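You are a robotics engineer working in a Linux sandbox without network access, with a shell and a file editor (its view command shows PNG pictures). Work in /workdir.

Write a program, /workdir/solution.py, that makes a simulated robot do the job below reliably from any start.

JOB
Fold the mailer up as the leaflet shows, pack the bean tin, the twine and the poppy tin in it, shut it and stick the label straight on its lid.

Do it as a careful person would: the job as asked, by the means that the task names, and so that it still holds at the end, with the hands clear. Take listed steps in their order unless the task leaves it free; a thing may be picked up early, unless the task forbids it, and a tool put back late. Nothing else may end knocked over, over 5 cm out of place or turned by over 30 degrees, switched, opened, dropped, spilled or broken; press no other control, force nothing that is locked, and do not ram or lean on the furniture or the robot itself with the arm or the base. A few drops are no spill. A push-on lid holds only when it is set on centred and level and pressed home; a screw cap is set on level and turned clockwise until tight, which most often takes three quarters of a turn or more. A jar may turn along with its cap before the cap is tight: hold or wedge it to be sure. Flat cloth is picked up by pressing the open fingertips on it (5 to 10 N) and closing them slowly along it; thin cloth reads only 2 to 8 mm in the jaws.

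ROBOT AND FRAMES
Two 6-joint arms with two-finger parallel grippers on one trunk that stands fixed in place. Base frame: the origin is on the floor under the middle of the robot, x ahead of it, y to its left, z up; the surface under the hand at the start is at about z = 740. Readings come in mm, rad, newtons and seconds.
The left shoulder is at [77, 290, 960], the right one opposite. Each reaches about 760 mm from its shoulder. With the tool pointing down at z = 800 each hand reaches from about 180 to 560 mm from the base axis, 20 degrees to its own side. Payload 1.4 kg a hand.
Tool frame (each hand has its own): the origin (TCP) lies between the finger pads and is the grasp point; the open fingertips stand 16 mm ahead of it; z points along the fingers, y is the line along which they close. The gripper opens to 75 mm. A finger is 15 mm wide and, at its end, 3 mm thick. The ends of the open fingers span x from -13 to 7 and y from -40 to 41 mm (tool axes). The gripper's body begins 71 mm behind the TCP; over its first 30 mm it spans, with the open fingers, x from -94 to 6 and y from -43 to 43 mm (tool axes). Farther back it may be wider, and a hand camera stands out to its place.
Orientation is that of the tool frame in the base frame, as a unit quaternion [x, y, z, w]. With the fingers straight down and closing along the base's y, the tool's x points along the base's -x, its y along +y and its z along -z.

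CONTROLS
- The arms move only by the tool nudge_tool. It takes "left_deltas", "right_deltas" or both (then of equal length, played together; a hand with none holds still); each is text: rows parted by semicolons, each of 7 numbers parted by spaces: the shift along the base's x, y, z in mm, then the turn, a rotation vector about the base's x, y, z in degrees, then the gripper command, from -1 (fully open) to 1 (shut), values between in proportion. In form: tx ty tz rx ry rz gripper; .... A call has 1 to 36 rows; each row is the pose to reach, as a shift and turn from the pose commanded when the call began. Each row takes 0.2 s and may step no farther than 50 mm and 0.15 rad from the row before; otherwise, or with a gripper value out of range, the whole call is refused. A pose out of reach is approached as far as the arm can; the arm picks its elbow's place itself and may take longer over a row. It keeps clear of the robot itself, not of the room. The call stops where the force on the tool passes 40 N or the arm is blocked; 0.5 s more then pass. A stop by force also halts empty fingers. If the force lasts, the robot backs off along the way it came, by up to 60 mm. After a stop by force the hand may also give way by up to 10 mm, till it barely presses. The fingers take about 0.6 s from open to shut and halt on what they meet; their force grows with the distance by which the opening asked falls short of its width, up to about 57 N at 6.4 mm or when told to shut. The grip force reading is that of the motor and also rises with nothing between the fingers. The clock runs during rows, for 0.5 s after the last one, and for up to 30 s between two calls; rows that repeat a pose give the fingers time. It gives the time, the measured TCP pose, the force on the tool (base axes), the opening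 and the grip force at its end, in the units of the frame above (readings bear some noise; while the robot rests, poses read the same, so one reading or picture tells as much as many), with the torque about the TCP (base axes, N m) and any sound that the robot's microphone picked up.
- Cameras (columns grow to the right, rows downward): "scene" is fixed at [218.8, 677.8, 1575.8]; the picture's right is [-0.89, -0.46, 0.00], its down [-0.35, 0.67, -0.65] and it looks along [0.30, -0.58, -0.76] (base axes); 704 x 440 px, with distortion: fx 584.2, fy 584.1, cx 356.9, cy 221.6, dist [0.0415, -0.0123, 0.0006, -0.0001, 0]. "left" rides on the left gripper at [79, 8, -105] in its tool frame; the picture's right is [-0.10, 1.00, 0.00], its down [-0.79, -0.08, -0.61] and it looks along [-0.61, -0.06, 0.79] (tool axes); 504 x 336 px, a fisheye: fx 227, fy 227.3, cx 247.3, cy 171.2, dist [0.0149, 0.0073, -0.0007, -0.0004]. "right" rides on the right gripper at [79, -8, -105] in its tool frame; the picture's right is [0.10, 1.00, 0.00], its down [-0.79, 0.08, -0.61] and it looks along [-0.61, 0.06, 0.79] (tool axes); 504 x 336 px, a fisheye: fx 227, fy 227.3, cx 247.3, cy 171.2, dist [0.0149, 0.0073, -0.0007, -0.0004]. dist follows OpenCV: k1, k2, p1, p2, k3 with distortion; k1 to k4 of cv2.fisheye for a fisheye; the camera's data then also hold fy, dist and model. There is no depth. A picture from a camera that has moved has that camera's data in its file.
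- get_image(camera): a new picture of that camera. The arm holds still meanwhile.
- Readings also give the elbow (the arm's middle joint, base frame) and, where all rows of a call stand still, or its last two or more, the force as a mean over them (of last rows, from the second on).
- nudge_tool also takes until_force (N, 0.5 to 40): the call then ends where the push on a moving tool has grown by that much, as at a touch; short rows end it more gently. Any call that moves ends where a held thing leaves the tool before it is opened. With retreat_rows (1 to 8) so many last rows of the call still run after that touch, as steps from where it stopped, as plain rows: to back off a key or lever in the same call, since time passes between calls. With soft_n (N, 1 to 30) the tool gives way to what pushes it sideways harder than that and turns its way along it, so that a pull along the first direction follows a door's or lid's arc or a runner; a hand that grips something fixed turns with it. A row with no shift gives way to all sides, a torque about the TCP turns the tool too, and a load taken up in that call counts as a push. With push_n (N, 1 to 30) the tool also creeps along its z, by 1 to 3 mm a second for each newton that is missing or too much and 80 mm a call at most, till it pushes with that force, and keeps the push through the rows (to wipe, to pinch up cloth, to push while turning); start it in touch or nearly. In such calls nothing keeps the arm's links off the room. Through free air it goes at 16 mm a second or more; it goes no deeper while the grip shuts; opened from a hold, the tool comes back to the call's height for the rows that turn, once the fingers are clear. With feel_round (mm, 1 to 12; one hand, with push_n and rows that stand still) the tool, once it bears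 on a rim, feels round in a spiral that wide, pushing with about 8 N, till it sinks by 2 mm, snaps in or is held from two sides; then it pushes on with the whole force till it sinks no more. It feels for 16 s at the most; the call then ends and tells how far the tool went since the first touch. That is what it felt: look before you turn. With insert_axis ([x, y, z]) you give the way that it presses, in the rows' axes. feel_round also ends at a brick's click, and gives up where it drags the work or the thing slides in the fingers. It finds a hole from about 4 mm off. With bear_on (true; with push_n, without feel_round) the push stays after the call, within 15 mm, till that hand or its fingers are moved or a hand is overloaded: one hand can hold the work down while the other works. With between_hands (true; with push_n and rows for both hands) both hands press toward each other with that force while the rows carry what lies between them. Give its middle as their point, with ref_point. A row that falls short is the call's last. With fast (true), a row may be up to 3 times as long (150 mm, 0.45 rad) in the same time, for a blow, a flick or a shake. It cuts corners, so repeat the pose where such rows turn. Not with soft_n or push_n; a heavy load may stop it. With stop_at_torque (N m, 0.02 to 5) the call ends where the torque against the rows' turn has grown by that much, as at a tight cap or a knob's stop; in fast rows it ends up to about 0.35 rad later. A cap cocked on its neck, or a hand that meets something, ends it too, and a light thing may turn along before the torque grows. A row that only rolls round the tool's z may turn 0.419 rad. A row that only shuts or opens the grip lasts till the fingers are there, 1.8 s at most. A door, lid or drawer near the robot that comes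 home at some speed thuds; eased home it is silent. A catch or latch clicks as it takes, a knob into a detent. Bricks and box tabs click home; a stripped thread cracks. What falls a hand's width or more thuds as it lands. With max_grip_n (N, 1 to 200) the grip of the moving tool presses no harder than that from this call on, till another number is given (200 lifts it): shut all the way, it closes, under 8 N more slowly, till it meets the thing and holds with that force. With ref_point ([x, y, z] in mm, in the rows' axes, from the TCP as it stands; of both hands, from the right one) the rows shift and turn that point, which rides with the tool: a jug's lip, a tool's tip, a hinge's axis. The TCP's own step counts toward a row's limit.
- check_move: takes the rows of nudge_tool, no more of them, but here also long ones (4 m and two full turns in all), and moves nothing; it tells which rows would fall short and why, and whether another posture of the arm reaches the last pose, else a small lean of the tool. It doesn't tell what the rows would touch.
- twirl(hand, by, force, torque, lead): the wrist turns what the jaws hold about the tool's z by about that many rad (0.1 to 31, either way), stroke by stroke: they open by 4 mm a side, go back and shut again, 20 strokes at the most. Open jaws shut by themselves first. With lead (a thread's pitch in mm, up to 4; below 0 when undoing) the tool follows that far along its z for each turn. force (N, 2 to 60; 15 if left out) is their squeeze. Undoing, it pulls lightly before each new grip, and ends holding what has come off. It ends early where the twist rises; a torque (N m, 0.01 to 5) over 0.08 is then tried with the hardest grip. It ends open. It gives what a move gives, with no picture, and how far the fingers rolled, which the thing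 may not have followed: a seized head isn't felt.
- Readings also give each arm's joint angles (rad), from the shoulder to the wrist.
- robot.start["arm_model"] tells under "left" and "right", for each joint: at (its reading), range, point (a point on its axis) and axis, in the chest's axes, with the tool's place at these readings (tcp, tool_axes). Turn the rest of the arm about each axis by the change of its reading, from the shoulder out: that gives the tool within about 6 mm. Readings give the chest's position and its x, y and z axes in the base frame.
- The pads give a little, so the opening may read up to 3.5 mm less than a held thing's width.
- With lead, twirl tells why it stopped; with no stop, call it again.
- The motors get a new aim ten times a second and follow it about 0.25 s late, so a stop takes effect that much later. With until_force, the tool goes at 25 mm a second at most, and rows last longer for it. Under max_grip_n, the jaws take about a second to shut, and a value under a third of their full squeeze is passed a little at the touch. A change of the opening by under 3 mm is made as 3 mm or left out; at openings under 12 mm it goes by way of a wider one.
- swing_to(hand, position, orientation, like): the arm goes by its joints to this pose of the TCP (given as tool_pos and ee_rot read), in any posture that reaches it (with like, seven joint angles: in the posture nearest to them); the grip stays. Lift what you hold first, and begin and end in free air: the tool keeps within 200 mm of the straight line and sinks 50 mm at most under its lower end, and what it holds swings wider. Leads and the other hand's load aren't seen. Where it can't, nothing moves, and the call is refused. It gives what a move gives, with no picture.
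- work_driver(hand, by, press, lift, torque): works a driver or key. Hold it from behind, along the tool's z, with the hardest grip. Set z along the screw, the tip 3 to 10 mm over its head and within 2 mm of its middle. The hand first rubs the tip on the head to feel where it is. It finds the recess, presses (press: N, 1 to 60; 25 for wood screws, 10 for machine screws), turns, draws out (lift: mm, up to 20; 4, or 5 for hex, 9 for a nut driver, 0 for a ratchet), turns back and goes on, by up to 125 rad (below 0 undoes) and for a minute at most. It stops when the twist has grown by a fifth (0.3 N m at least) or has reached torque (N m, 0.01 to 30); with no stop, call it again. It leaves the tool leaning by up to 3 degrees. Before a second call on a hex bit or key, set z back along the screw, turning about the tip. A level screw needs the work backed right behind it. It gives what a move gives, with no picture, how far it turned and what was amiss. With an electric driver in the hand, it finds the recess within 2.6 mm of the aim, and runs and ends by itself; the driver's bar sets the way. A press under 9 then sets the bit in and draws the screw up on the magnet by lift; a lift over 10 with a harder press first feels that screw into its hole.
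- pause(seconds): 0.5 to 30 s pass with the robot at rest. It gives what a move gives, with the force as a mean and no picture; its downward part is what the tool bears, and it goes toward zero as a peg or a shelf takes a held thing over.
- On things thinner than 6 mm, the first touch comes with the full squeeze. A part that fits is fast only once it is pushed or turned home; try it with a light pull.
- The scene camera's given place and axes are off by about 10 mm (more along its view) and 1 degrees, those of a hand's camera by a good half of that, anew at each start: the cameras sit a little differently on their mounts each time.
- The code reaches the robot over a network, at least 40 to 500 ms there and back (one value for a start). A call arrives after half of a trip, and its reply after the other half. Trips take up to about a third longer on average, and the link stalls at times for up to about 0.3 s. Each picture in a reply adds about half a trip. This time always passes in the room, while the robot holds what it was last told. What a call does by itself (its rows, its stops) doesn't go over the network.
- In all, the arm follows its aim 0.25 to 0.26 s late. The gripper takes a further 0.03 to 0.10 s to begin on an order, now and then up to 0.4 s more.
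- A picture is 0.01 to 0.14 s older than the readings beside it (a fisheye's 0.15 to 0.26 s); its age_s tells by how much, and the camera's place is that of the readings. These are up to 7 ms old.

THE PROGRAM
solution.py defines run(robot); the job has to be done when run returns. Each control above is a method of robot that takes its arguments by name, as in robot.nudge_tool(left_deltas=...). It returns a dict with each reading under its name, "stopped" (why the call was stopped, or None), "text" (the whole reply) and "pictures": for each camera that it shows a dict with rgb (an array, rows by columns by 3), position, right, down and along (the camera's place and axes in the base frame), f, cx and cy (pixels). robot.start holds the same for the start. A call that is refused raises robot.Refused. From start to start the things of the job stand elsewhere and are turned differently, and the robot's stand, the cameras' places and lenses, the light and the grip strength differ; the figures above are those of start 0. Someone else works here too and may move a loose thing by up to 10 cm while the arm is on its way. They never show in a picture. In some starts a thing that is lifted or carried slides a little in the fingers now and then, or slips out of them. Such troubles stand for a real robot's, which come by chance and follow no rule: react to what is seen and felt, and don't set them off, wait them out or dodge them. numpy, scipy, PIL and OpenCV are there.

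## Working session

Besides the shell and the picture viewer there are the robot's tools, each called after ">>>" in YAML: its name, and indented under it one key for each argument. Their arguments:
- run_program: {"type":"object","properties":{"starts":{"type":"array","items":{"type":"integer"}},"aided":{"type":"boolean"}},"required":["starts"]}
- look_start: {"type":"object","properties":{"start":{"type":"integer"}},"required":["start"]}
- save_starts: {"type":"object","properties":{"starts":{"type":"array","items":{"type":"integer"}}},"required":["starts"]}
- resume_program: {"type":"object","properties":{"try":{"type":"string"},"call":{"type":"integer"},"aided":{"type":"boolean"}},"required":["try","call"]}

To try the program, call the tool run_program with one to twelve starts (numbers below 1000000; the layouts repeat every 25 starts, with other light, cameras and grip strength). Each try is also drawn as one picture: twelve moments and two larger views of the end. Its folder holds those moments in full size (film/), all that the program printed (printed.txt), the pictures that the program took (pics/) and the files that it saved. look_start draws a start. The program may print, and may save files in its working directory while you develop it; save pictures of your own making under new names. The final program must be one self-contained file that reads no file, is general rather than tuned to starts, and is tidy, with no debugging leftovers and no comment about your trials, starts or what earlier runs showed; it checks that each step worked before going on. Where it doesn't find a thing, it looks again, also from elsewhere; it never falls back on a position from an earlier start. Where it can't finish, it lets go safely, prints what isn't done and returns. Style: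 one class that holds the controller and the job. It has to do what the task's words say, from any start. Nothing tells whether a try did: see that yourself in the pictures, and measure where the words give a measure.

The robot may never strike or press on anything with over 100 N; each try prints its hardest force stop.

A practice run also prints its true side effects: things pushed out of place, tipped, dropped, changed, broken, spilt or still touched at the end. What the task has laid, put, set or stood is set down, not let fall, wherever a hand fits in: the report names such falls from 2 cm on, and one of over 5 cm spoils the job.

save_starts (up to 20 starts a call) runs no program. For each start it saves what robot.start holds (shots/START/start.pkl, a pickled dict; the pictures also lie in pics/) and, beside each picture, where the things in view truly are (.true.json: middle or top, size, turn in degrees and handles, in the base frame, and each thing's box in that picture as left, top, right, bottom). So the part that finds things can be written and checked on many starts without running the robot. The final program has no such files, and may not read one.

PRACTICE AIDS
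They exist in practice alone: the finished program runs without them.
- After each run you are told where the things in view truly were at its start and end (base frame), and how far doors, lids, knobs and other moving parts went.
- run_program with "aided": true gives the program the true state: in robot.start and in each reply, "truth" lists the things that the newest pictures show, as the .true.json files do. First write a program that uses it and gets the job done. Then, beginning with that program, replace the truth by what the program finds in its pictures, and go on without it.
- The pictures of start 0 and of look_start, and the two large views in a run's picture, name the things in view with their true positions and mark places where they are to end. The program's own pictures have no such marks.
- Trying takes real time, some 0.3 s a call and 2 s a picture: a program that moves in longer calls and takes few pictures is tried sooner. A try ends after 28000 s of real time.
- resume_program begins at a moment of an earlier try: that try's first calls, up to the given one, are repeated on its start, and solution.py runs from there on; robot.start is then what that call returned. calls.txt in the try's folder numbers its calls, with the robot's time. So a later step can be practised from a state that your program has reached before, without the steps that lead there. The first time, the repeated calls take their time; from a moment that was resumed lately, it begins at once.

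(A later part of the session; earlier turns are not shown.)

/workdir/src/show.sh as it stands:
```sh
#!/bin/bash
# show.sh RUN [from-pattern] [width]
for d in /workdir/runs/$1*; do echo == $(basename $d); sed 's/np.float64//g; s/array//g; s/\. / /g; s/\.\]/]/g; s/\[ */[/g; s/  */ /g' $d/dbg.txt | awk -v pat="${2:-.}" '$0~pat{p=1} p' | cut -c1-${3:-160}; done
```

>>> run_program:
  starts: [27,28,30,31,32,33,35,36]
  aided: true

```text
start 27: the program ran to its end; ended at 1473 s after 708 calls; force stops 1, the hardest at 40 N; side effects: none; picture: runs/096_start27/film.png
truly, at the start (base frame, mm): mailer middle [334.0, -46.0, 741.0], turned -71.0 degrees; bean tin middle [267.0, -289.0, 748.0], turned 60.0 degrees; mailer inside top [338.0, -44.0, 743.0], turned -71.0 degrees; twine middle [568.0, -186.0, 749.0], turned 54.0 degrees; poppy tin middle [524.0, -330.0, 748.0], turned 11.0 degrees; label middle [456.0, 367.0, 815.0], turned -88.0 degrees; mailer left outer wall middle [289.0, 82.0, 741.0], turned to 0.0 degrees (shut 90.0, open 0.0); mailer left wall top middle [276.0, 119.0, 741.0], turned to 0.0 degrees (shut 90.0, open 0.0); mailer left back ear middle [384.0, 102.0, 741.0], turned to 0.0 degrees (shut 90.0, open 0.0); mailer left inner wall middle [263.0, 156.0, 741.0], turned to 0.0 degrees (shut 90.0, open 0.0); mailer right front ear middle [284.0, -193.0, 741.0], turned to -0.0 degrees (shut 90.0, open 0.0); mailer left front ear middle [202.0, 38.0, 741.0], turned to -0.0 degrees (shut 90.0, open 0.0); mailer right wall top middle [392.0, -211.0, 741.0], turned to 0.0 degrees (shut 90.0, open 0.0); mailer right outer wall middle [379.0, -173.0, 741.0], turned to -0.0 degrees (shut 90.0, open 0.0); mailer right inner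 wall middle [405.0, -248.0, 741.0], turned to 0.0 degrees (shut 90.0, open 0.0); mailer back wall middle [427.0, -13.0, 741.0], turned to -0.0 degrees (shut 90.0, open 0.0)
truly, at the end (base frame, mm): label middle [372.0, -29.0, 814.0], turned -91.0 degrees; mailer right wall top middle [367.0, -130.0, 815.0], turned to 80.5 degrees (shut 90.0, open 0.0); mailer right outer wall middle [366.0, -133.0, 778.0], turned to 89.7 degrees (shut 90.0, open 0.0); mailer right inner wall middle [367.0, -126.0, 780.0], turned to 98.9 degrees (shut 90.0, open 0.0); mailer lid middle [369.0, -34.0, 812.0], turned to 91.2 degrees (shut 90.0, open 0.0); mailer front wall middle [307.0, -33.0, 778.0], turned to 89.3 degrees (shut 90.0, open 0.0); mailer back wall middle [429.0, -36.0, 778.0], turned to 91.0 degrees (shut 90.0, open 0.0); label feeder middle [486.0, 366.0, 777.0], turned -85.0 degrees; scrap tray middle [425.0, 590.0, 752.0], turned -90.0 degrees; mailer left wall top middle [370.0, 61.0, 815.0], turned to 80.6 degrees (shut 90.0, open 0.0); mailer left lid wing middle [371.0, 51.0, 785.0], turned to 92.2 degrees (shut 90.0, open 0.0); mailer left inner wall middle [370.0, 57.0, 780.0], turned to 98.8 degrees (shut 90.0, open 0.0); new foam ring middle [265.0, 700.0, 754.0], turned 0.0 degrees; mailer left outer wall middle [370.0, 64.0, 778.0], turned to 89.7 degrees (shut 90.0, open 0.0)
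truly, parts that move: mailer left outer wall turns from 90 (shut) to 0 (open) degrees: 0 at the start, -0.9 to 90.4 on the way, 89.7 at the end; mailer left wall top turns from 90 (shut) to 0 (open) degrees: 0 at the start, -5.3 to 98.4 on the way, 80.6 at the end; mailer left back ear turns from 90 (shut) to 0 (open) degrees: 0 at the start, -24.8 to 165.4 on the way, 89.6 at the end; mailer left inner wall turns from 90 (shut) to 0 (open) degrees: 0 at the start, 0 to 114 on the way, 98.8 at the end; mailer right front ear turns from 90 (shut) to 0 (open) degrees: -0 at the start, -0 to 156.3 on the way, 89.6 at the end; mailer left front ear turns from 90 (shut) to 0 (open) degrees: -0 at the start, -0 to 157.2 on the way, 89.6 at the end; mailer right wall top turns from 90 (shut) to 0 (open) degrees: 0 at the start, -1 to 80.5 on the way, 80.5 at the end; mailer right outer wall turns from 90 (shut) to 0 (open) degrees: -0 at the start, -0 to 90.4 on the way, 89.7 at the end

start 28: the program ran to its end; ended at 1395 s after 746 calls; force stops 0; side effects: none; picture: runs/096_start28/film.png
truly, at the start (base frame, mm): mailer middle [322.0, 20.0, 741.0], turned -127.0 degrees; bean tin middle [364.0, -285.0, 748.0], turned 19.0 degrees; mailer inside top [325.0, 18.0, 743.0], turned -127.0 degrees; twine middle [456.0, -355.0, 749.0], turned 100.0 degrees; poppy tin middle [564.0, -319.0, 748.0], turned -44.0 degrees; label middle [476.0, 386.0, 815.0], turned -126.0 degrees; mailer front wall middle [244.0, 79.0, 741.0], turned to 0.0 degrees (shut 90.0, open 0.0); mailer right front ear middle [172.0, -21.0, 741.0], turned to -0.0 degrees (shut 90.0, open 0.0); mailer left front ear middle [318.0, 176.0, 741.0], turned to -0.0 degrees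 (shut 90.0, open 0.0); mailer right outer wall middle [242.0, -88.0, 741.0], turned to -0.0 degrees (shut 90.0, open 0.0); mailer left outer wall middle [403.0, 129.0, 741.0], turned to 0.0 degrees (shut 90.0, open 0.0); mailer back wall middle [401.0, -38.0, 741.0], turned to -0.0 degrees (shut 90.0, open 0.0); mailer right wall top middle [218.0, -120.0, 741.0], turned to 0.0 degrees (shut 90.0, open 0.0); mailer left wall top middle [426.0, 161.0, 741.0], turned to 0.0 degrees (shut 90.0, open 0.0); mailer right back ear middle [327.0, -136.0, 741.0], turned to 0.0 degrees (shut 90.0, open 0.0); mailer left back ear middle [473.0, 61.0, 741.0], turned to 0.0 degrees (shut 90.0, open 0.0)
truly, at the end (base frame, mm): label middle [474.0, -43.0, 814.0], turned -119.0 degrees; mailer right wall top middle [433.0, -128.0, 815.0], turned to 81.2 degrees (shut 90.0, open 0.0); mailer right outer wall middle [432.0, -131.0, 778.0], turned to 89.7 degrees (shut 90.0, open 0.0); mailer right inner wall middle [435.0, -125.0, 780.0], turned to 98.2 degrees (shut 90.0, open 0.0); mailer lid middle [480.0, -45.0, 812.0], turned to 91.2 degrees (shut 90.0, open 0.0); mailer front wall middle [426.0, -15.0, 778.0], turned to 89.3 degrees (shut 90.0, open 0.0); mailer tuck flap middle [428.0, -17.0, 777.0], turned to 88.5 degrees (shut 90.0, open 0.0); label feeder middle [506.0, 364.0, 777.0], turned -126.0 degrees; scrap tray middle [425.0, 590.0, 752.0], turned -90.0 degrees; mailer left wall top middle [526.0, 38.0, 815.0], turned to 80.3 degrees (shut 90.0, open 0.0); mailer left lid wing middle [523.0, 29.0, 785.0], turned to 91.4 degrees (shut 90.0, open 0.0); new foam ring middle [265.0, 700.0, 754.0], turned 0.0 degrees; mailer left inner wall middle [524.0, 34.0, 780.0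], turned to 99.1 degrees (shut 90.0, open 0.0); mailer left outer wall middle [528.0, 41.0, 778.0], turned to 89.7 degrees (shut 90.0, open 0.0)
truly, parts that move: mailer front wall turns from 90 (shut) to 0 (open) degrees: 0 at the start, 0 to 128.9 on the way, 89.3 at the end; mailer right front ear turns from 90 (shut) to 0 (open) degrees: -0 at the start, -0 to 156.3 on the way, 89.6 at the end; mailer left front ear turns from 90 (shut) to 0 (open) degrees: -0 at the start, -0 to 156 on the way, 89.6 at the end; mailer right outer wall turns from 90 (shut) to 0 (open) degrees: -0 at the start, -0.4 to 90.3 on the way, 89.7 at the end; mailer left outer wall turns from 90 (shut) to 0 (open) degrees: 0 at the start, -0.9 to 90.3 on the way, 89.7 at the end; mailer back wall turns from 90 (shut) to 0 (open) degrees: -0 at the start, -2 to 152.3 on the way, 91 at the end; mailer right wall top turns from 90 (shut) to 0 (open) degrees: 0 at the start, -0.6 to 98.2 on the way, 81.2 at the end; mailer left wall top turns from 90 (shut) to 0 (open) degrees: 0 at the start, -5.3 to 98.4 on the way, 80.3 at the end

start 30: the program ran to its end; ended at 1389 s after 735 calls; force stops 0; side effects: none; picture: runs/096_start30/film.png
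truly, at the start (base frame, mm): mailer middle [338.0, 90.0, 741.0], turned -72.0 degrees; bean tin middle [409.0, -267.0, 748.0], turned -84.0 degrees; mailer inside top [342.0, 91.0, 743.0], turned -72.0 degrees; twine middle [505.0, -284.0, 749.0], turned -120.0 degrees; poppy tin middle [306.0, -339.0, 748.0], turned 155.0 degrees; label middle [563.0, 354.0, 815.0], turned -117.0 degrees; mailer right inner wall middle [404.0, -114.0, 741.0], turned to 0.0 degrees (shut 90.0, open 0.0); mailer right wall top middle [392.0, -77.0, 741.0], turned to 0.0 degrees (shut 90.0, open 0.0); mailer front wall middle [245.0, 59.0, 741.0], turned to 0.0 degrees (shut 90.0, open 0.0); mailer right outer wall middle [380.0, -39.0, 741.0], turned to 0.0 degrees (shut 90.0, open 0.0); mailer right front ear middle [284.0, -57.0, 741.0], turned to -0.0 degrees (shut 90.0, open 0.0); mailer left front ear middle [208.0, 176.0, 741.0], turned to -0.0 degrees (shut 90.0, open 0.0); mailer left outer wall middle [296.0, 218.0, 741.0], turned to 0.0 degrees (shut 90.0, open 0.0); mailer left wall top middle [284.0, 256.0, 741.0], turned to 0.0 degrees (shut 90.0, open 0.0); mailer back wall middle [431.0, 120.0, 741.0], turned to -0.0 degrees (shut 90.0, open 0.0); mailer right back ear middle [468.0, 3.0, 741.0], turned to 0.0 degrees (shut 90.0, open 0.0)
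truly, at the end (base frame, mm): label middle [475.0, -47.0, 814.0], turned -118.0 degrees; mailer right wall top middle [441.0, -128.0, 815.0], turned to 81.3 degrees (shut 90.0, open 0.0); mailer right outer wall middle [440.0, -131.0, 778.0], turned to 89.7 degrees (shut 90.0, open 0.0); mailer right inner wall middle [443.0, -124.0, 780.0], turned to 98.1 degrees (shut 90.0, open 0.0); mailer lid middle [484.0, -43.0, 812.0], turned to 91.2 degrees (shut 90.0, open 0.0); mailer front wall middle [428.0, -15.0, 778.0], turned to 89.3 degrees (shut 90.0, open 0.0); mailer left wall top middle [526.0, 43.0, 815.0], turned to 81.8 degrees (shut 90.0, open 0.0); scrap tray middle [475.0, 590.0, 752.0], turned -90.0 degrees; new foam ring middle [315.0, 700.0, 754.0], turned 0.0 degrees; mailer left inner wall middle [525.0, 39.0, 780.0], turned to 97.6 degrees (shut 90.0, open 0.0); mailer left outer wall middle [528.0, 46.0, 778.0], turned to 89.7 degrees (shut 90.0, open 0.0); label feeder middle [585.0, 335.0, 777.0], turned -109.0 degrees
truly, parts that move: mailer right inner wall turns from 90 (shut) to 0 (open) degrees: 0 at the start, 0 to 111.3 on the way, 98.1 at the end; mailer right wall top turns from 90 (shut) to 0 (open) degrees: 0 at the start, -0.7 to 98.2 on the way, 81.3 at the end; mailer front wall turns from 90 (shut) to 0 (open) degrees: 0 at the start, 0 to 126.6 on the way, 89.3 at the end; mailer right outer wall turns from 90 (shut) to 0 (open) degrees: 0 at the start, 0 to 90.4 on the way, 89.7 at the end; mailer right front ear turns from 90 (shut) to 0 (open) degrees: -0 at the start, -0 to 156.3 on the way, 89.6 at the end; mailer left front ear turns from 90 (shut) to 0 (open) degrees: -0 at the start, -0 to 157.4 on the way, 89.6 at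 the end; mailer left outer wall turns from 90 (shut) to 0 (open) degrees: 0 at the start, -1 to 90.3 on the way, 89.7 at the end; mailer left wall top turns from 90 (shut) to 0 (open) degrees: 0 at the start, -5.5 to 81.8 on the way, 81.8 at the end

start 31: the program ran to its end; ended at 26 s after 20 calls; force stops 0; side effects: none; picture: runs/096_start31/film.png
truly, at the start (base frame, mm): mailer middle [394.0, -23.0, 741.0], turned -72.0 degrees; bean tin middle [582.0, -199.0, 748.0], turned 139.0 degrees; mailer inside top [398.0, -21.0, 743.0], turned -72.0 degrees; twine middle [496.0, -333.0, 749.0], turned -149.0 degrees; poppy tin middle [727.0, -262.0, 748.0], turned -112.0 degrees; label middle [597.0, 300.0, 815.0], turned -78.0 degrees; mailer right front ear middle [341.0, -170.0, 741.0], turned to -0.0 degrees (shut 90.0, open 0.0); mailer right wall top middle [450.0, -189.0, 741.0], turned to 0.0 degrees (shut 90.0, open 0.0); mailer right inner wall middle [462.0, -226.0, 741.0], turned to 0.0 degrees (shut 90.0, open 0.0); mailer right outer wall middle [437.0, -151.0, 741.0], turned to -0.0 degrees (shut 90.0, open 0.0); mailer front wall middle [301.0, -54.0, 741.0], turned to 0.0 degrees (shut 90.0, open 0.0); mailer left inner wall middle [326.0, 180.0, 741.0], turned to 0.0 degrees (shut 90.0, open 0.0); new foam ring middle [365.0, 700.0, 754.0], turned 0.0 degrees; mailer right back ear middle [525.0, -108.0, 741.0], turned to 0.0 degrees (shut 90.0, open 0.0); scrap tray middle [525.0, 590.0, 752.0], turned -90.0 degrees; mailer left wall top middle [339.0, 143.0, 741.0], turned to 0.0 degrees (shut 90.0, open 0.0)
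truly, at the end (base frame, mm): mailer middle [394.0, -23.0, 741.0], turned -72.0 degrees; bean tin middle [582.0, -199.0, 748.0], turned 139.0 degrees; mailer inside top [398.0, -21.0, 743.0], turned -72.0 degrees; twine middle [496.0, -333.0, 749.0], turned -149.0 degrees; poppy tin middle [727.0, -262.0, 748.0], turned -112.0 degrees; label middle [597.0, 300.0, 815.0], turned -78.0 degrees; mailer left front ear middle [264.0, 63.0, 741.0], turned to -0.0 degrees (shut 90.0, open 0.0); mailer front wall middle [301.0, -54.0, 741.0], turned to 0.0 degrees (shut 90.0, open 0.0); mailer left outer wall middle [351.0, 105.0, 741.0], turned to 0.0 degrees (shut 90.0, open 0.0); mailer left wall top middle [339.0, 143.0, 741.0], turned to 0.0 degrees (shut 90.0, open 0.0); mailer left inner wall middle [326.0, 180.0, 741.0], turned to 0.0 degrees (shut 90.0, open 0.0); mailer left back ear middle [447.0, 124.0, 741.0], turned to 0.0 degrees (shut 90.0, open 0.0); mailer right front ear middle [341.0, -170.0, 741.0], turned to -0.0 degrees (shut 90.0, open 0.0); mailer back wall middle [487.0, 8.0, 741.0], turned to -0.0 degrees (shut 90.0, open 0.0); mailer right outer wall middle [437.0, -151.0, 741.0], turned to -0.0 degrees (shut 90.0, open 0.0); mailer right wall top middle [450.0, -189.0, 741.0], turned to 0.0 degrees (shut 90.0, open 0.0)
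truly, parts that move: mailer right front ear turns from 90 (shut) to 0 (open) degrees: -0 at the start, -0 to -0 on the way, -0 at the end; mailer right wall top turns from 90 (shut) to 0 (open) degrees: 0 at the start, 0 to 0 on the way, 0 at the end; mailer right inner wall turns from 90 (shut) to 0 (open) degrees: 0 at the start, 0 to 0 on the way, 0 at the end; mailer right outer wall turns from 90 (shut) to 0 (open) degrees: -0 at the start, -0 to -0 on the way, -0 at the end; mailer front wall turns from 90 (shut) to 0 (open) degrees: 0 at the start, 0 to 0 on the way, 0 at the end; mailer left inner wall turns from 90 (shut) to 0 (open) degrees: 0 at the start, 0 to 0 on the way, 0 at the end; mailer right back ear turns from 90 (shut) to 0 (open) degrees: 0 at the start, 0 to 0 on the way, 0 at the end; mailer left wall top turns from 90 (shut) to 0 (open) degrees: 0 at the start, 0 to 0 on the way, 0 at the end
Setback in making room: the flat mailer is not found.
Setback in making room: the flat mailer is not found.
Not done: making room, breaking the creases, the front wall, the back wall, the ears, the right wall, the left wall, packing, the wings, shutting the lid, laying the label, pressing the label on.

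start 32: the program ran to its end; ended at 1300 s after 668 calls; force stops 0; side effects: none; picture: runs/096_start32/film.png
truly, at the start (base frame, mm): mailer middle [421.0, -37.0, 741.0], turned -89.0 degrees; bean tin middle [421.0, -383.0, 748.0], turned -120.0 degrees; mailer inside top [425.0, -37.0, 743.0], turned -89.0 degrees; twine middle [679.0, -358.0, 749.0], turned -129.0 degrees; poppy tin middle [572.0, -266.0, 748.0], turned -148.0 degrees; label middle [507.0, 372.0, 815.0], turned -76.0 degrees; mailer left front ear middle [321.0, 83.0, 741.0], turned to -0.0 degrees (shut 90.0, open 0.0); mailer right inner wall middle [426.0, -251.0, 741.0], turned to 0.0 degrees (shut 90.0, open 0.0); mailer right wall top middle [425.0, -212.0, 741.0], turned to 0.0 degrees (shut 90.0, open 0.0); mailer right front ear middle [327.0, -162.0, 741.0], turned to -0.0 degrees (shut 90.0, open 0.0); mailer front wall middle [323.0, -40.0, 741.0], turned to 0.0 degrees (shut 90.0, open 0.0); mailer right outer wall middle [424.0, -172.0, 741.0], turned to 0.0 degrees (shut 90.0, open 0.0); mailer left outer wall middle [418.0, 98.0, 741.0], turned to 0.0 degrees (shut 90.0, open 0.0); mailer left wall top middle [417.0, 138.0, 741.0], turned to 0.0 degrees (shut 90.0, open 0.0); mailer left inner wall middle [416.0, 177.0, 741.0], turned to 0.0 degrees (shut 90.0, open 0.0); mailer right back ear middle [521.0, -157.0, 741.0], turned to 0.0 degrees (shut 90.0, open 0.0)
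truly, at the end (base frame, mm): label middle [370.0, -26.0, 814.0], turned -90.0 degrees; mailer right wall top middle [369.0, -119.0, 815.0], turned to 88.2 degrees (shut 90.0, open 0.0); mailer right outer wall middle [369.0, -123.0, 778.0], turned to 89.6 degrees (shut 90.0, open 0.0); mailer right lid wing middle [371.0, -112.0, 785.0], turned to 89.2 degrees (shut 90.0, open 0.0); mailer right inner wall middle [369.0, -116.0, 779.0], turned to 91.2 degrees (shut 90.0, open 0.0); mailer lid middle [369.0, -24.0, 812.0], turned to 91.2 degrees (shut 90.0, open 0.0); mailer front wall middle [307.0, -24.0, 778.0], turned to 89.3 degrees (shut 90.0, open 0.0); mailer tuck flap middle [310.0, -24.0, 777.0], turned to 88.5 degrees (shut 90.0, open 0.0); label feeder middle [523.0, 375.0, 777.0], turned -73.0 degrees; mailer left wall top middle [369.0, 71.0, 815.0], turned to 80.9 degrees (shut 90.0, open 0.0); new foam ring middle [415.0, 650.0, 754.0], turned 0.0 degrees; mailer left inner wall middle [369.0, 67.0, 780.0], turned to 98.4 degrees (shut 90.0, open 0.0); mailer left outer wall middle [369.0, 74.0, 778.0], turned to 89.7 degrees (shut 90.0, open 0.0); scrap tray middle [575.0, 540.0, 752.0], turned -90.0 degrees
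truly, parts that move: mailer left front ear turns from 90 (shut) to 0 (open) degrees: -0 at the start, -0 to 155.9 on the way, 89.6 at the end; mailer right inner wall turns from 90 (shut) to 0 (open) degrees: 0 at the start, 0 to 109.9 on the way, 91.2 at the end; mailer right wall top turns from 90 (shut) to 0 (open) degrees: 0 at the start, -0.9 to 98.2 on the way, 88.2 at the end; mailer right front ear turns from 90 (shut) to 0 (open) degrees: -0 at the start, -0 to 156.5 on the way, 89.6 at the end; mailer front wall turns from 90 (shut) to 0 (open) degrees: 0 at the start, 0 to 129 on the way, 89.3 at the end; mailer right outer wall turns from 90 (shut) to 0 (open) degrees: 0 at the start, 0 to 90.3 on the way, 89.6 at the end; mailer left outer wall turns from 90 (shut) to 0 (open) degrees: 0 at the start, -0.9 to 90.4 on the way, 89.7 at the end; mailer left wall top turns from 90 (shut) to 0 (open) degrees: 0 at the start, -5.2 to 98.3 on the way, 80.9 at the end

start 33: the program ran to its end; ended at 1225 s after 637 calls; force stops 0; side effects: none; picture: runs/096_start33/film.png
truly, at the start (base frame, mm): mailer middle [355.0, 63.0, 741.0], turned -86.0 degrees; bean tin middle [266.0, -197.0, 748.0], turned 103.0 degrees; mailer inside top [359.0, 63.0, 743.0], turned -86.0 degrees; twine middle [453.0, -296.0, 749.0], turned 150.0 degrees; poppy tin middle [532.0, -178.0, 748.0], turned -14.0 degrees; label middle [370.0, 376.0, 815.0], turned -55.0 degrees; mailer front wall middle [257.0, 56.0, 741.0], turned to 0.0 degrees (shut 90.0, open 0.0); mailer left outer wall middle [345.0, 197.0, 741.0], turned to 0.0 degrees (shut 90.0, open 0.0); mailer left front ear middle [249.0, 178.0, 741.0], turned to -0.0 degrees (shut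 90.0, open 0.0); mailer back wall middle [453.0, 70.0, 741.0], turned to -0.0 degrees (shut 90.0, open 0.0); mailer left wall top middle [342.0, 237.0, 741.0], turned to 0.0 degrees (shut 90.0, open 0.0); mailer left back ear middle [442.0, 192.0, 741.0], turned to 0.0 degrees (shut 90.0, open 0.0); mailer right front ear middle [267.0, -67.0, 741.0], turned to -0.0 degrees (shut 90.0, open 0.0); mailer right outer wall middle [364.0, -72.0, 741.0], turned to -0.0 degrees (shut 90.0, open 0.0); mailer left inner wall middle [339.0, 276.0, 741.0], turned to 0.0 degrees (shut 90.0, open 0.0); mailer right back ear middle [460.0, -53.0, 741.0], turned to 0.0 degrees (shut 90.0, open 0.0)
truly, at the end (base frame, mm): label middle [371.0, -29.0, 814.0], turned -86.0 degrees; mailer right wall top middle [378.0, -126.0, 815.0], turned to 89.2 degrees (shut 90.0, open 0.0); mailer right lid wing middle [379.0, -118.0, 785.0], turned to 89.2 degrees (shut 90.0, open 0.0); mailer right outer wall middle [378.0, -130.0, 778.0], turned to 89.6 degrees (shut 90.0, open 0.0); mailer right inner wall middle [378.0, -122.0, 779.0], turned to 90.2 degrees (shut 90.0, open 0.0); label feeder middle [400.0, 398.0, 777.0], turned -55.0 degrees; mailer lid middle [374.0, -31.0, 812.0], turned to 91.2 degrees (shut 90.0, open 0.0); mailer front wall middle [312.0, -34.0, 778.0], turned to 89.3 degrees (shut 90.0, open 0.0); mailer left wall top middle [370.0, 64.0, 815.0], turned to 80.2 degrees (shut 90.0, open 0.0); mailer left inner wall middle [370.0, 60.0, 780.0], turned to 99.2 degrees (shut 90.0, open 0.0); scrap tray middle [475.0, 590.0, 752.0], turned -90.0 degrees; new foam ring middle [315.0, 700.0, 754.0], turned 0.0 degrees; mailer left outer wall middle [370.0, 67.0, 778.0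], turned to 89.7 degrees (shut 90.0, open 0.0)
truly, parts that move: mailer front wall turns from 90 (shut) to 0 (open) degrees: 0 at the start, 0 to 129.9 on the way, 89.3 at the end; mailer left outer wall turns from 90 (shut) to 0 (open) degrees: 0 at the start, -0.9 to 90.3 on the way, 89.7 at the end; mailer left front ear turns from 90 (shut) to 0 (open) degrees: -0 at the start, -0 to 156.5 on the way, 89.6 at the end; mailer back wall turns from 90 (shut) to 0 (open) degrees: -0 at the start, -0 to 152.2 on the way, 91 at the end; mailer left wall top turns from 90 (shut) to 0 (open) degrees: 0 at the start, -5.3 to 98.4 on the way, 80.2 at the end; mailer left back ear turns from 90 (shut) to 0 (open) degrees: 0 at the start, -18.9 to 166.1 on the way, 89.6 at the end; mailer right front ear turns from 90 (shut) to 0 (open) degrees: -0 at the start, -0 to 158.3 on the way, 89.6 at the end; mailer right outer wall turns from 90 (shut) to 0 (open) degrees: -0 at the start, -0 to 90.4 on the way, 89.6 at the end

start 35: the program ran to its end; ended at 338 s after 187 calls; force stops 0; side effects: seed box right dust is still touched; picture: runs/096_start35/film.png
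truly, at the start (base frame, mm): mailer middle [423.0, 41.0, 741.0], turned -91.0 degrees; bean tin middle [364.0, -299.0, 748.0], turned -119.0 degrees; mailer inside top [427.0, 41.0, 743.0], turned -91.0 degrees; twine middle [490.0, -283.0, 749.0], turned 148.0 degrees; poppy tin middle [539.0, -181.0, 748.0], turned -108.0 degrees; label middle [574.0, 404.0, 815.0], turned -80.0 degrees; mailer left front ear middle [327.0, 165.0, 741.0], turned to -0.0 degrees (shut 90.0, open 0.0); mailer front wall middle [325.0, 42.0, 741.0], turned to 0.0 degrees (shut 90.0, open 0.0); mailer left outer wall middle [424.0, 176.0, 741.0], turned to 0.0 degrees (shut 90.0, open 0.0); mailer left wall top middle [425.0, 216.0, 741.0], turned to 0.0 degrees (shut 90.0, open 0.0); mailer left inner wall middle [425.0, 255.0, 741.0], turned to 0.0 degrees (shut 90.0, open 0.0); mailer right front ear middle [325.0, -81.0, 741.0], turned to -0.0 degrees (shut 90.0, open 0.0); mailer left back ear middle [521.0, 163.0, 741.0], turned to 0.0 degrees (shut 90.0, open 0.0); mailer back wall middle [521.0, 40.0, 741.0], turned to -0.0 degrees (shut 90.0, open 0.0); mailer right outer wall middle [421.0, -94.0, 741.0], turned to 0.0 degrees (shut 90.0, open 0.0); mailer right wall top middle [421.0, -134.0, 741.0], turned to 0.0 degrees (shut 90.0, open 0.0)
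truly, at the end (base frame, mm): mailer middle [176.0, 21.0, 182.0], turned -113.0 degrees; bean tin middle [539.0, -354.0, 748.0], turned 179.0 degrees; mailer inside top [174.0, 24.0, 184.0], turned -113.0 degrees; twine middle [490.0, -283.0, 749.0], turned 148.0 degrees; poppy tin middle [455.0, -352.0, 748.0], turned -180.0 degrees; label middle [574.0, 404.0, 815.0], turned -80.0 degrees; label feeder middle [611.0, 411.0, 777.0], turned -80.0 degrees; mailer right lid wing middle [87.0, 67.0, 384.0], turned to -2.4 degrees (shut 90.0, open 0.0)
truly, parts that move: mailer left front ear turns from 90 (shut) to 0 (open) degrees: -0 at the start, -0 to -0 on the way, 0 at the end; mailer front wall turns from 90 (shut) to 0 (open) degrees: 0 at the start, -0.4 to 0 on the way, -0.4 at the end; mailer left outer wall turns from 90 (shut) to 0 (open) degrees: 0 at the start, -0.3 to 0 on the way, -0.3 at the end; mailer left wall top turns from 90 (shut) to 0 (open) degrees: 0 at the start, 0 to 0 on the way, 0 at the end; mailer left inner wall turns from 90 (shut) to 0 (open) degrees: 0 at the start, 0 to 0 on the way, 0 at the end; mailer right front ear turns from 90 (shut) to 0 (open) degrees: -0 at the start, -0 to -0 on the way, 0 at the end; mailer left back ear turns from 90 (shut) to 0 (open) degrees: 0 at the start, 0 to 0 on the way, 0 at the end; mailer back wall turns from 90 (shut) to 0 (open) degrees: -0 at the start, -1.5 to -0 on the way, -1.5 at the end
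Setback in breaking the creases: tipped.
The left hand could not withdraw: tipped
The right hand could not withdraw: tipped
Setback in breaking the creases: tipped.
The left hand could not withdraw: tipped
The right hand could not withdraw: tipped
Not done: breaking the creases, the front wall, the back wall, the ears, the right wall, the left wall, packing, the wings, shutting the lid, laying the label, pressing the label on.

start 36: the program ran to its end; ended at 1392 s after 628 calls; force stops 0; side effects: none; picture: runs/096_start36/film.png
truly, at the start (base frame, mm): mailer middle [330.0, 120.0, 741.0], turned -91.0 degrees; bean tin middle [442.0, -225.0, 748.0], turned 56.0 degrees; mailer inside top [334.0, 120.0, 743.0], turned -91.0 degrees; twine middle [644.0, -142.0, 749.0], turned -88.0 degrees; poppy tin middle [444.0, -93.0, 748.0], turned -2.0 degrees; label middle [480.0, 467.0, 815.0], turned -75.0 degrees; mailer right inner wall middle [327.0, -94.0, 741.0], turned to 0.0 degrees (shut 90.0, open 0.0); mailer right wall top middle [327.0, -55.0, 741.0], turned to 0.0 degrees (shut 90.0, open 0.0); mailer right outer wall middle [328.0, -15.0, 741.0], turned to 0.0 degrees (shut 90.0, open 0.0); mailer right front ear middle [231.0, -1.0, 741.0], turned to -0.0 degrees (shut 90.0, open 0.0); mailer right back ear middle [425.0, -4.0, 741.0], turned to 0.0 degrees (shut 90.0, open 0.0); mailer left outer wall middle [332.0, 255.0, 741.0], turned to 0.0 degrees (shut 90.0, open 0.0); mailer left wall top middle [332.0, 295.0, 741.0], turned to 0.0 degrees (shut 90.0, open 0.0); mailer left front ear middle [235.0, 244.0, 741.0], turned to -0.0 degrees (shut 90.0, open 0.0); mailer left inner wall middle [333.0, 334.0, 741.0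], turned to 0.0 degrees (shut 90.0, open 0.0); mailer left back ear middle [428.0, 241.0, 741.0], turned to 0.0 degrees (shut 90.0, open 0.0)
truly, at the end (base frame, mm): label middle [380.0, -10.0, 814.0], turned -89.0 degrees; mailer right wall top middle [380.0, -110.0, 815.0], turned to 80.9 degrees (shut 90.0, open 0.0); mailer right outer wall middle [380.0, -113.0, 778.0], turned to 89.7 degrees (shut 90.0, open 0.0); mailer right inner wall middle [380.0, -106.0, 780.0], turned to 98.5 degrees (shut 90.0, open 0.0); mailer lid middle [378.0, -15.0, 812.0], turned to 91.2 degrees (shut 90.0, open 0.0); mailer front wall middle [316.0, -16.0, 778.0], turned to 89.3 degrees (shut 90.0, open 0.0); label feeder middle [505.0, 472.0, 777.0], turned -70.0 degrees; mailer left wall top middle [376.0, 80.0, 815.0], turned to 80.9 degrees (shut 90.0, open 0.0); mailer left inner wall middle [376.0, 77.0, 780.0], turned to 98.5 degrees (shut 90.0, open 0.0); mailer left outer wall middle [376.0, 84.0, 778.0], turned to 89.7 degrees (shut 90.0, open 0.0); scrap tray middle [475.0, 640.0, 752.0], turned -90.0 degrees; new foam ring middle [315.0, 750.0, 754.0], turned 0.0 degrees
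truly, parts that move: mailer right inner wall turns from 90 (shut) to 0 (open) degrees: 0 at the start, 0 to 113 on the way, 98.5 at the end; mailer right wall top turns from 90 (shut) to 0 (open) degrees: 0 at the start, -0.9 to 98.4 on the way, 80.9 at the end; mailer right outer wall turns from 90 (shut) to 0 (open) degrees: 0 at the start, 0 to 90.4 on the way, 89.7 at the end; mailer right front ear turns from 90 (shut) to 0 (open) degrees: -0 at the start, -0 to 156.3 on the way, 89.6 at the end; mailer right back ear turns from 90 (shut) to 0 (open) degrees: 0 at the start, -37.4 to 161.9 on the way, 89.6 at the end; mailer left outer wall turns from 90 (shut) to 0 (open) degrees: 0 at the start, -1 to 90.4 on the way, 89.7 at the end; mailer left wall top turns from 90 (shut) to 0 (open) degrees: 0 at the start, -5.5 to 98.5 on the way, 80.9 at the end; mailer left front ear turns from 90 (shut) to 0 (open) degrees: -0 at the start, -0 to 158.8 on the way, 89.6 at the end
```

```bash
cd /workdir/src; ./show.sh 096_start35 . 190 | grep -v spot | head -50; ./show.sh 096_start31 . 190 | head; ls ../runs/096_start31/pics | grep png | tr '\n' ' '; sed -n 120,215p p4_see.py
```

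```text
== 096_start35
6 park l [-165 373 247] err [-2 5 3] op 75 x=423 y=41
calibrated {'left': '0.5', 'right': '0.7', 'scene': '0.0'} [435 47.9 0.5] ([423.0, 41.0, 741.0], -1.0)
 left lag [8.3 28.5 25.1 18.1 16.7 17.6] bias [-0.7 -3.5 -7.6 -0.1 -0.1 0.4] foot [2.5 -0.1 2.8] cam [5.4 -3.2 -5.9]
 right lag [7.9 26.6 22.1 20.9 16.5 18.6] bias [0 -1.6 -6.9 2.8 -0.5 -0.6] foot [-2 2.1 2 ] cam [2.7 2.2 4.5]
namespace(near=(264.0), right=(-388.0), far=(842.0))
63 park l [-160 385 245] err [1 2 2] op 75 x=435 y=48
84 LOOK r 523 0.93 | off: | 
91 rise r [-92 146 104] err [5 -4 5] op 0 x=402 y=17
95 LOOK r 552 0.91 | off: | 
103 rise r [-66 53 102] err [1 -8 3] op 0 x=382 y=7
107 LOOK r 584 0.93 | off: | 
calibrated {'left': '0.9', 'right': '1.3', 'scene': '0.0'} [381.4 6.5 -0.6] ([369.0, 1.0, 742.0], -2.0)
 left lag [7.3 28.5 21 17.7 18.5 17.7] bias [-1.4 -3.6 -3.3 -0.3 -0.4 0.1] foot [3 -0.8 0.8] cam [5.3 -2.6 -7.7]
 right lag [6.8 25 18.5 20 15.5 19.1] bias [0.2 0.1 -3.1 -1 1.5 -0.6] foot [-2.5 3 -0.1] cam [2.2 1.9 4.4]
namespace(near=(264.0), right=(-388.0), far=(842.0))
MARK prepare call 172 real 306
176 LOOK r 653 0.97 | off: | 
 >> 182 ['heard: thud']
SETBACK RuntimeError: tipped ['carry_out', 'break_creases', 'break_crease', 'until', 'act', 'prise', 'move', 'glide', 'play']
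183 withdraw l [-29 203 236] err [1 -2 1] op 75 Rwing=-2 x=188 y=23 yaw=-22 tilt=116
184 withdraw r [-124 81 -2] err [-5 1 -10] op 48 
SETBACK RuntimeError: tipped ['carry_out', 'take_stock', 'fly', 'travel', 'sweep', 'play']
187 withdraw r [-123 80 -2] err [-5 0 -10] op 48 
END 187 real 332
== 096_start31
SETBACK RuntimeError: the flat mailer is not found ['carry_out', 'prepare', 'calibrate', 'calibrate', 'find_blank']
8 withdraw l [229 46 243] err [-6 -4 -0] op 75 x=394 y=-23 yaw=18
SETBACK RuntimeError: the flat mailer is not found ['carry_out', 'prepare', 'calibrate', 'calibrate', 'find_blank']
END 20 real 35
000_left.png 000_right.png 000_scene.png 006_scene.png 007_scene.png 008_scene.png 016_scene.png 017_scene.png 018_scene.png         for forgiving in (False, True):
            normal, pull = np.eye(len(self.guess)), (self.guess - self.calibration) / self.guess_size
            misfits = [self.misfit(sight, self.calibration) for sight in self.sights]
            scatter = max(1, np.median([misfit @ misfit for misfit in misfits]) / 5)
            for sight, misfit in zip(self.sights, misfits):
                weight = 1 / (scatter + misfit @ misfit / 60) if forgiving else 1
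                normal[np.ix_(sight.columns, sight.columns)] += weight * sight.slopes.T @ sight.slopes
                pull[sight.columns] -= weight * sight.slopes.T @ misfit
            self.calibration = self.calibration + np.linalg.solve(normal, pull) * self.guess_size
        self.state = flat_state(*self.calibration[-3:])

    def safe_pose(self, hand, joints):
        """Whether the hand is well off the table, the label feeder, the leaflet and the trunk."""
        place, turn = forward(hand, joints)
        x, y, z = (place + HAND_CORNERS @ turn.T).T
        return bool(np.all((z > np.where((y > 160) | (x < 205), 885, 800)) & (x < 610)))

    def viewpoint(self, hand):
        """Joint angles for a picture of the blank from a random side, safely reached."""
        centre, axes = self.site('left')
        for _ in range(3000):
            tip = centre + axes @ self.random.uniform((-60, -130, 65), (140, 130, 180))
            turn = yawed(heading(tip - shoulder(hand))) @ leaning(self.random.uniform((-8, -42, -105), (40, 42, 105)))
            joints, margin = inverse(hand, tip - turn @ TIP, turn)
            eye, camera = hand_camera(hand, np.zeros(42), tip, turn)
            x, y, _ = axes.T @ (eye + camera[:, 2] * (TABLE - eye[2]) / min(camera[2, 2], -0.1) - centre)
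            if margin > 0.08 and camera[2, 2] < -0.55 and eye[2] > 860 and -60 < x < 240 and abs(y) < 150 and all(
                    self.safe_pose(hand, part) for part in np.linspace(self.arms[hand].joints, joints, 12)[1:]):
                return joints
        raise RuntimeError('there is no room to look at the mailer')

    def learn_friction(self, hand):
        """How far each joint trails its command in either direction."""
        arm = self.arms[hand]
        arm.trails.append((arm.motion, inverse(hand, *arm.sent)[0] - self.read_joints(hand)[0]))
        motions, trails = np.moveaxis(arm.trails, 0, -1)
        low, high = (np.array([np.median([*trails[k][motions[k] * sign > 0.9], FRICTION_BIAS[k] + sign * FRICTION_LAG[k]])
                               for k in range(6)]) for sign in (-1, 1))
        arm.bias, arm.lag = (high + low) / 2, (high - low) / 2

    def find_blank(self):
        """The flat mailer as the scene camera sees it, with the arms out of the way."""
        for hand in ('right', 'left'):
            self.go_aside(hand)
        for _ in range(3):
            view = self.see('scene')
            view.doubt = view.doubt if self.sights else (15, 0.025)
            state = search_table(view, flat_state(400, 0, 0), range(-180, 180, 5))
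            fit = fit_edges([view], state, np.r_[20, 20, 0, 0, 0, 5, np.zeros(len(PARTS))], (12, 8, 5, 3, 3))
            if fit.share > 0.6 and fit.found > 80:
                self.state = fit.state
                return view
        raise RuntimeError('the flat mailer is not found')

    def calibrate(self, counts):
        """Picture the flat blank from many sides; begin again if it is moved meanwhile."""
        view = self.find_blank()
        for _ in range(3):
            before = list(self.sights), self.guess, self.guess_size, self.calibration
            place = self.state[[0, 1, 5]]
            self.guess, self.calibration = np.r_[self.guess, place], np.r_[self.calibration, place]
            self.guess_size = np.r_[self.guess_size, 50, 50, 5]
            self.learn(view)
            learnt = [self.calibrate_hand(hand, count) for hand, count in counts.items()]
            assumed = self.state
            view = self.find_blank()
            if all(learnt) and np.all(np.abs(self.state - assumed)[[0, 1, 5]] < (4, 4, 1.2)):
                return view
            self.sights, self.guess, self.guess_size, self.calibration = before
            view = self.find_blank()
        raise RuntimeError('the arms cannot be calibrated')

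    def calibrate_hand(self, hand, count):
        self.park(OTHER[hand])
        self.travel(hand, [350, 130 * SIDE[hand], 940], leaning((0, 0, 0)), FULL_GAP)
        good = 0
        for _ in range(2 * count):
            if good < count:
                self.sweep(hand, self.viewpoint(hand))
                self.learn_friction(hand)
                good += self.learn(self.see(hand))
        self.travel(hand, [350, 130 * SIDE[hand], 960], leaning((0, 0, 0)))
        self.travel(hand, [300, 300 * SIDE[hand], 985], leaning((0, 0, 0)))
        return good == count

    def survey_table(self, view):
        """The table's near and right edges, and how far it is free behind the mailer."""
        top = cv2.morphologyEx(np.uint8(from_above(view, view.wood | view.green) > 0.5), cv2.MORPH_CLOSE, np.ones((3, 3), np.uint8))
        regions = cv2.connectedComponents(top)[1]
        top = regions == np.bincount(regions[top > 0]).argmax()
        wood = top & (from_above(view, view.wood) > 0.5)
        x, y = map_points()[:, 0, 0], map_points()[0, :, 1]
        lane = top[x > 600][:, (y > -130) & (y < 60)]
        self.table = Record(near=x[np.argmax(wood.sum(1) > 12)], right=y[np.argmax(wood.sum(0) > 20)],
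                            far=np.percentile(x[x > 600][lane.argmin(0)], 35) - MAP_CELL / 2)
```

View /workdir/runs/096_start35/film.png

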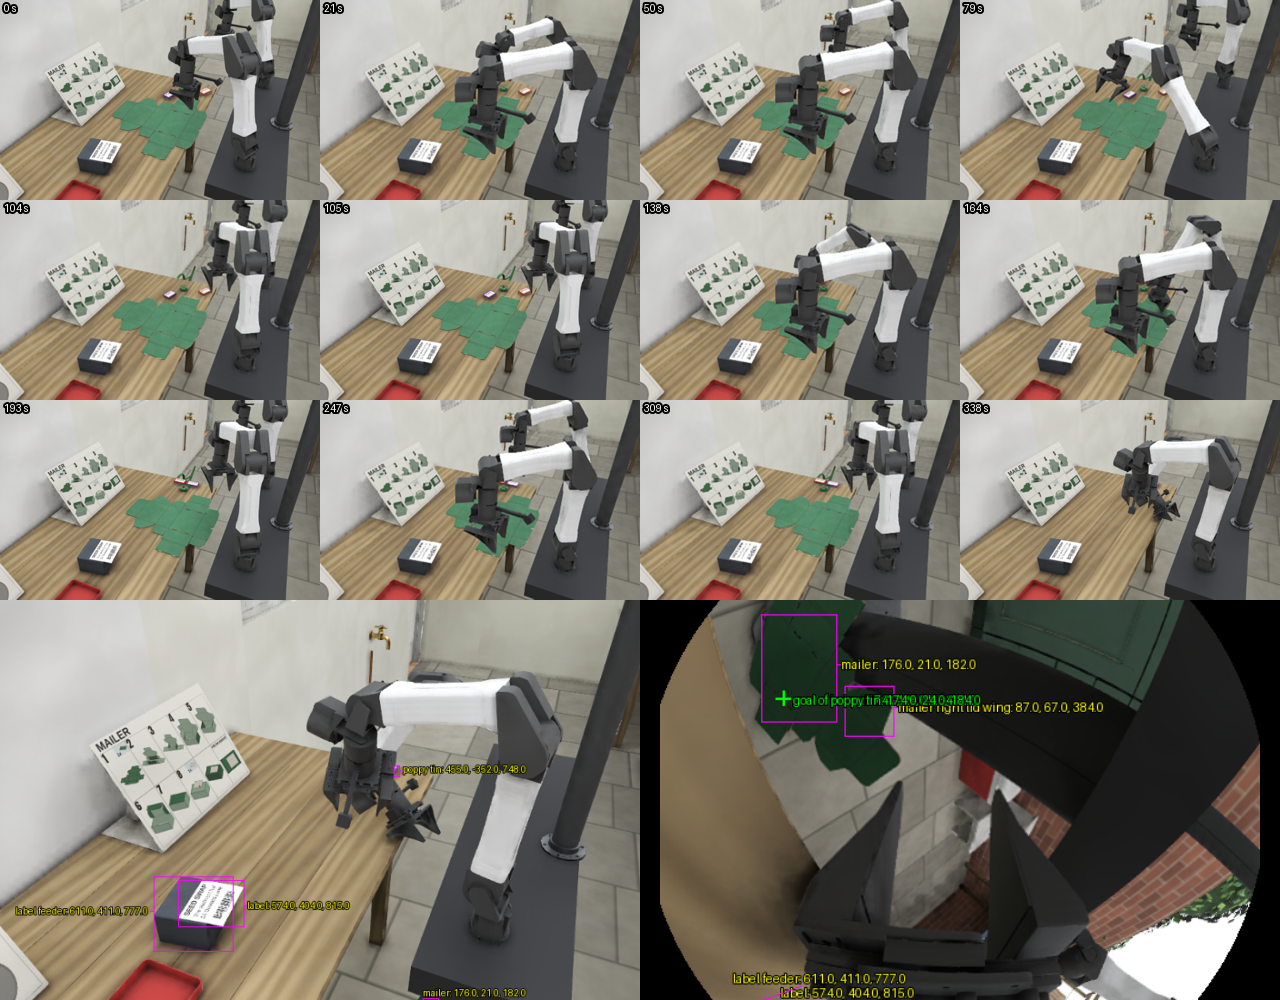

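```bash
cd /workdir/src; sed -n 1,175p p2_vision.py
```

```text
# ---------------------------------------------------------------- pictures

CARD_TINT = np.array([0.46, 0.21])      # logs of green over red and of green over blue, in white light
MAP_CORNER, MAP_CELL, MAP_SIZE = np.array([60., -620]), 4., (225, 320)


def project(view, points):
    lens = view.lens
    x, y, z = np.moveaxis((np.asarray(points, float) - view.eye) @ view.axes, -1, 0)
    k = lens['dist']
    if lens['model'] == 'fisheye':
        radius = np.hypot(x, y) + 1e-9
        angle = np.arctan2(radius, z)
        scale = angle * np.polyval([*k[3::-1], 1], angle ** 2) / radius
    else:
        z = np.maximum(z, 1e-6)
        scale = np.polyval([k[1], k[0], 1], np.minimum((x * x + y * y) / z ** 2, 2)) / z
    return np.stack([lens['cx'] + lens['f'] * x * scale, lens['cy'] + lens['fy'] * y * scale], -1)


def sight_lines(view, pixels):
    """Unit vectors from the camera through these pixels."""
    lens = view.lens
    x, y = (pixels[..., 0] - lens['cx']) / lens['f'], (pixels[..., 1] - lens['cy']) / lens['fy']
    fisheye = lens['model'] == 'fisheye'
    terms = [*lens['dist'][3 if fisheye else 1::-1], 1]
    seen = radius = np.hypot(x, y) + 1e-9
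    for _ in range(5):
        radius = seen / np.polyval(terms, radius ** 2)
    angle = radius if fisheye else np.arctan(radius)
    return np.stack([x * np.sin(angle) / seen, y * np.sin(angle) / seen, np.cos(angle)], -1) @ view.axes.T


def onto_level(view, lines, height=TABLE):
    """Where lines of sight meet a level plane (x and y)."""
    return view.eye[:2] + lines[..., :2] * (height - view.eye[2]) / np.minimum(lines[..., 2:], -1e-3)


def sample(image, pixels):
    flat = np.asarray(pixels, np.float32).reshape(len(pixels), -1, 2)
    return cv2.remap(image, flat, None, cv2.INTER_LINEAR).reshape(pixels.shape[:-1])


def tints(rgb):
    smooth = cv2.GaussianBlur(rgb.astype(np.float32), (0, 0), 0.7) + 4
    return smooth, np.log(smooth[..., 1:2] / smooth[..., ::2])


def colour_cast(rgb):
    """The camera's colour cast, from the green card."""
    smooth, tint = tints(rgb)
    card = (tint[..., 0] > 0.28) & (tint[..., 1] > 0) & (smooth[..., 1] > 70)
    return np.median(tint[card], axis=0) - CARD_TINT if card.sum() > 5000 else None


def colour_layers(rgb, cast):
    """Images that tell green card, wood and the rest apart."""
    smooth, tint = tints(rgb)
    over_red, over_blue = np.moveaxis(tint - cast, -1, 0).astype(np.float32)
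    bright = smooth[..., 1]
    green = (over_red > 0.22) & (over_blue > 0.07) & (bright > 22)
    wood = (over_red < -0.05) & (over_red > -0.35) & (over_blue > 0.11) & (over_blue < 0.6) & (bright > 35)
    return dict(over_red=over_red, over_blue=over_blue, bright=bright, green=green, wood=wood,
                excess=bright * (1 - np.exp(-over_red)))


def usable_part(view):
    """The picture without its rim and without the gripper that carries the camera."""
    blind = np.pad(np.zeros(np.subtract(view.green.shape, 2), bool), 1, constant_values=True)
    if view.camera != 'scene':
        dark = np.uint8((view.bright < 105) & ~view.green & ~view.wood)
        dark = cv2.connectedComponents(cv2.morphologyEx(dark, cv2.MORPH_OPEN, np.ones((5, 5), np.uint8)))[1]
        own = np.unique(dark[-8, [20, dark.shape[1] // 2, -20]])
        blind |= np.isin(dark, own[own > 0])
    return np.float32(cv2.dilate(np.uint8(blind), np.ones((9, 9), np.uint8)) == 0)


def map_points():
    cells = np.stack(np.indices(MAP_SIZE), -1) * MAP_CELL + MAP_CORNER
    return np.dstack([cells, np.full(MAP_SIZE, TABLE)])


def drawn(outlines):
    """A map of the table with these outlines filled in."""
    image = np.zeros(MAP_SIZE, np.uint8)
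    for outline in outlines:
        cells = (np.asarray(outline)[:, :2] - MAP_CORNER) / MAP_CELL
        cv2.fillPoly(image, [np.round(cells[:, ::-1] * 16).clip(-3e4, 3e4).astype(np.int32)], 1, shift=4)
    return image


def from_above(view, layer):
    return sample(np.float32(layer), project(view, map_points()))


# ---------------------------------------------------------------- fitting the mailer to pictures

def edge_marks(spacing=7):
    """Points along all panel edges: their panel, place in the flat blank and direction."""
    parts, places, directions = [], [], []
    for part, (*_, outline) in enumerate(PANELS.values()):
        corners = np.array([(x, y, 0) for x, y in outline])
        for start, end in zip(corners, np.roll(corners, -1, axis=0)):
            count = int(np.linalg.norm(end - start) // spacing)
            parts += [part] * count
            places += [start + (end - start) * (k + 0.5) / count for k in range(count)]
            directions += [unit(end - start)] * count
    return np.array(parts), np.array(places), np.array(directions)


def blank_raster():
    """Which panel each square millimetre of the flat blank belongs to, as a bit."""
    raster = np.zeros((480, 520), np.int32)
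    for part, (*_, outline) in enumerate(PANELS.values()):
        filled = cv2.fillPoly(np.zeros(raster.shape, np.uint8),
                              [np.int32(np.round((np.array(outline) + RASTER_ZERO)[:, ::-1] * 16))], 1, shift=4)
        raster |= filled.astype(np.int32) << part
    return raster


def carried_by():
    """[panel, crease]: whether folding that crease moves that panel."""
    table = np.eye(len(PARTS), dtype=bool)
    for part, parent in enumerate(PARENTS):
        if parent is not None:
            table[part] |= table[parent]
    return table


RASTER_ZERO = np.array([145, 260])
MARK_PARTS, MARK_PLACES, MARK_DIRECTIONS = edge_marks()
RASTER, CARRIED = blank_raster(), carried_by()


def depths(frames, eye, lines):
    """[panel, line]: how far along each line of sight each panel is met (inf: not at all)."""
    turns, shifts = frames
    start = np.einsum('kij,ki->kj', turns, eye - shifts)[:, None]
    along = lines @ turns
    depth = -start[..., 2] / (along[..., 2] + 1e-12)
    cells = np.clip(start[..., :2] + depth[..., None] * along[..., :2] + RASTER_ZERO + 0.5,
                    0, np.array(RASTER.shape) - 1).astype(int)
    hit = RASTER[cells[..., 0], cells[..., 1]] >> np.arange(len(PARTS))[:, None] & 1
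    return np.where((hit > 0) & (depth > 0), depth, np.inf)


def unhidden(view, lines, distances):
    """Whether things this far along the lines of sight are clear of the arms."""
    offsets = view.arms[:, :3] - view.eye
    along = lines @ offsets.T
    aside = (offsets ** 2).sum(1) - along ** 2
    return ~((aside < view.arms[:, 3] ** 2) & (along > 0) & (along < np.reshape(distances, (-1, 1)))).any(1)


def silhouette(view, frames):
    """Edge marks on the mailer's outline as this camera sees it, with their outward normals in the picture."""
    turns, shifts = frames[0][MARK_PARTS], frames[1][MARK_PARTS]
    middle = np.einsum('nij,nj->ni', turns, MARK_PLACES) + shifts
    facing = np.sign(((view.eye - middle) * turns[..., 2]).sum(1, keepdims=True))
    points = middle + facing * turns[..., 2] * CARD / 2
    pixels = project(view, middle)
    tangents = project(view, middle + np.einsum('nij,nj->ni', turns, MARK_DIRECTIONS)) - pixels
    normals = tangents[:, ::-1] * [1, -1] / (np.linalg.norm(tangents, axis=1, keepdims=True) + 1e-9)
    ahead, behind = (np.isfinite(depths(frames, view.eye, sight_lines(view, pixels + normals * k))).any(0)
                     for k in (2.5, -2.5))
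    distances = np.linalg.norm(middle - view.eye, axis=1)
    keep = ((ahead != behind) & (sample(view.usable, pixels) > 0.99)
            & unhidden(view, (middle - view.eye) / distances[:, None], distances))
    return MARK_PARTS[keep], points[keep], np.where(ahead[:, None], -normals, normals)[keep]


def edge_offsets(view, pixels, normals, reach):
    """How far along each normal the green ends, and how far that edge is trusted."""
    offsets = np.arange(-reach - 3, reach + 3.01, 0.5)
    line = pixels[:, None] + offsets[:, None] * normals[:, None]
```

```bash
cd /workdir/runs; ls 096_start35/pics | grep scene.png | head -5; python3 -c "
import cv2,numpy as np,glob
a=cv2.imread('096_start31/pics/006_scene.png'); b=cv2.imread(sorted(glob.glob('096_start35/pics/*scene.png'))[1])
cv2.imwrite('/tmp/a.png',np.hstack([a,b]))"
```

```text
000_scene.png
006_scene.png
073_scene.png
074_scene.png
075_scene.png
```

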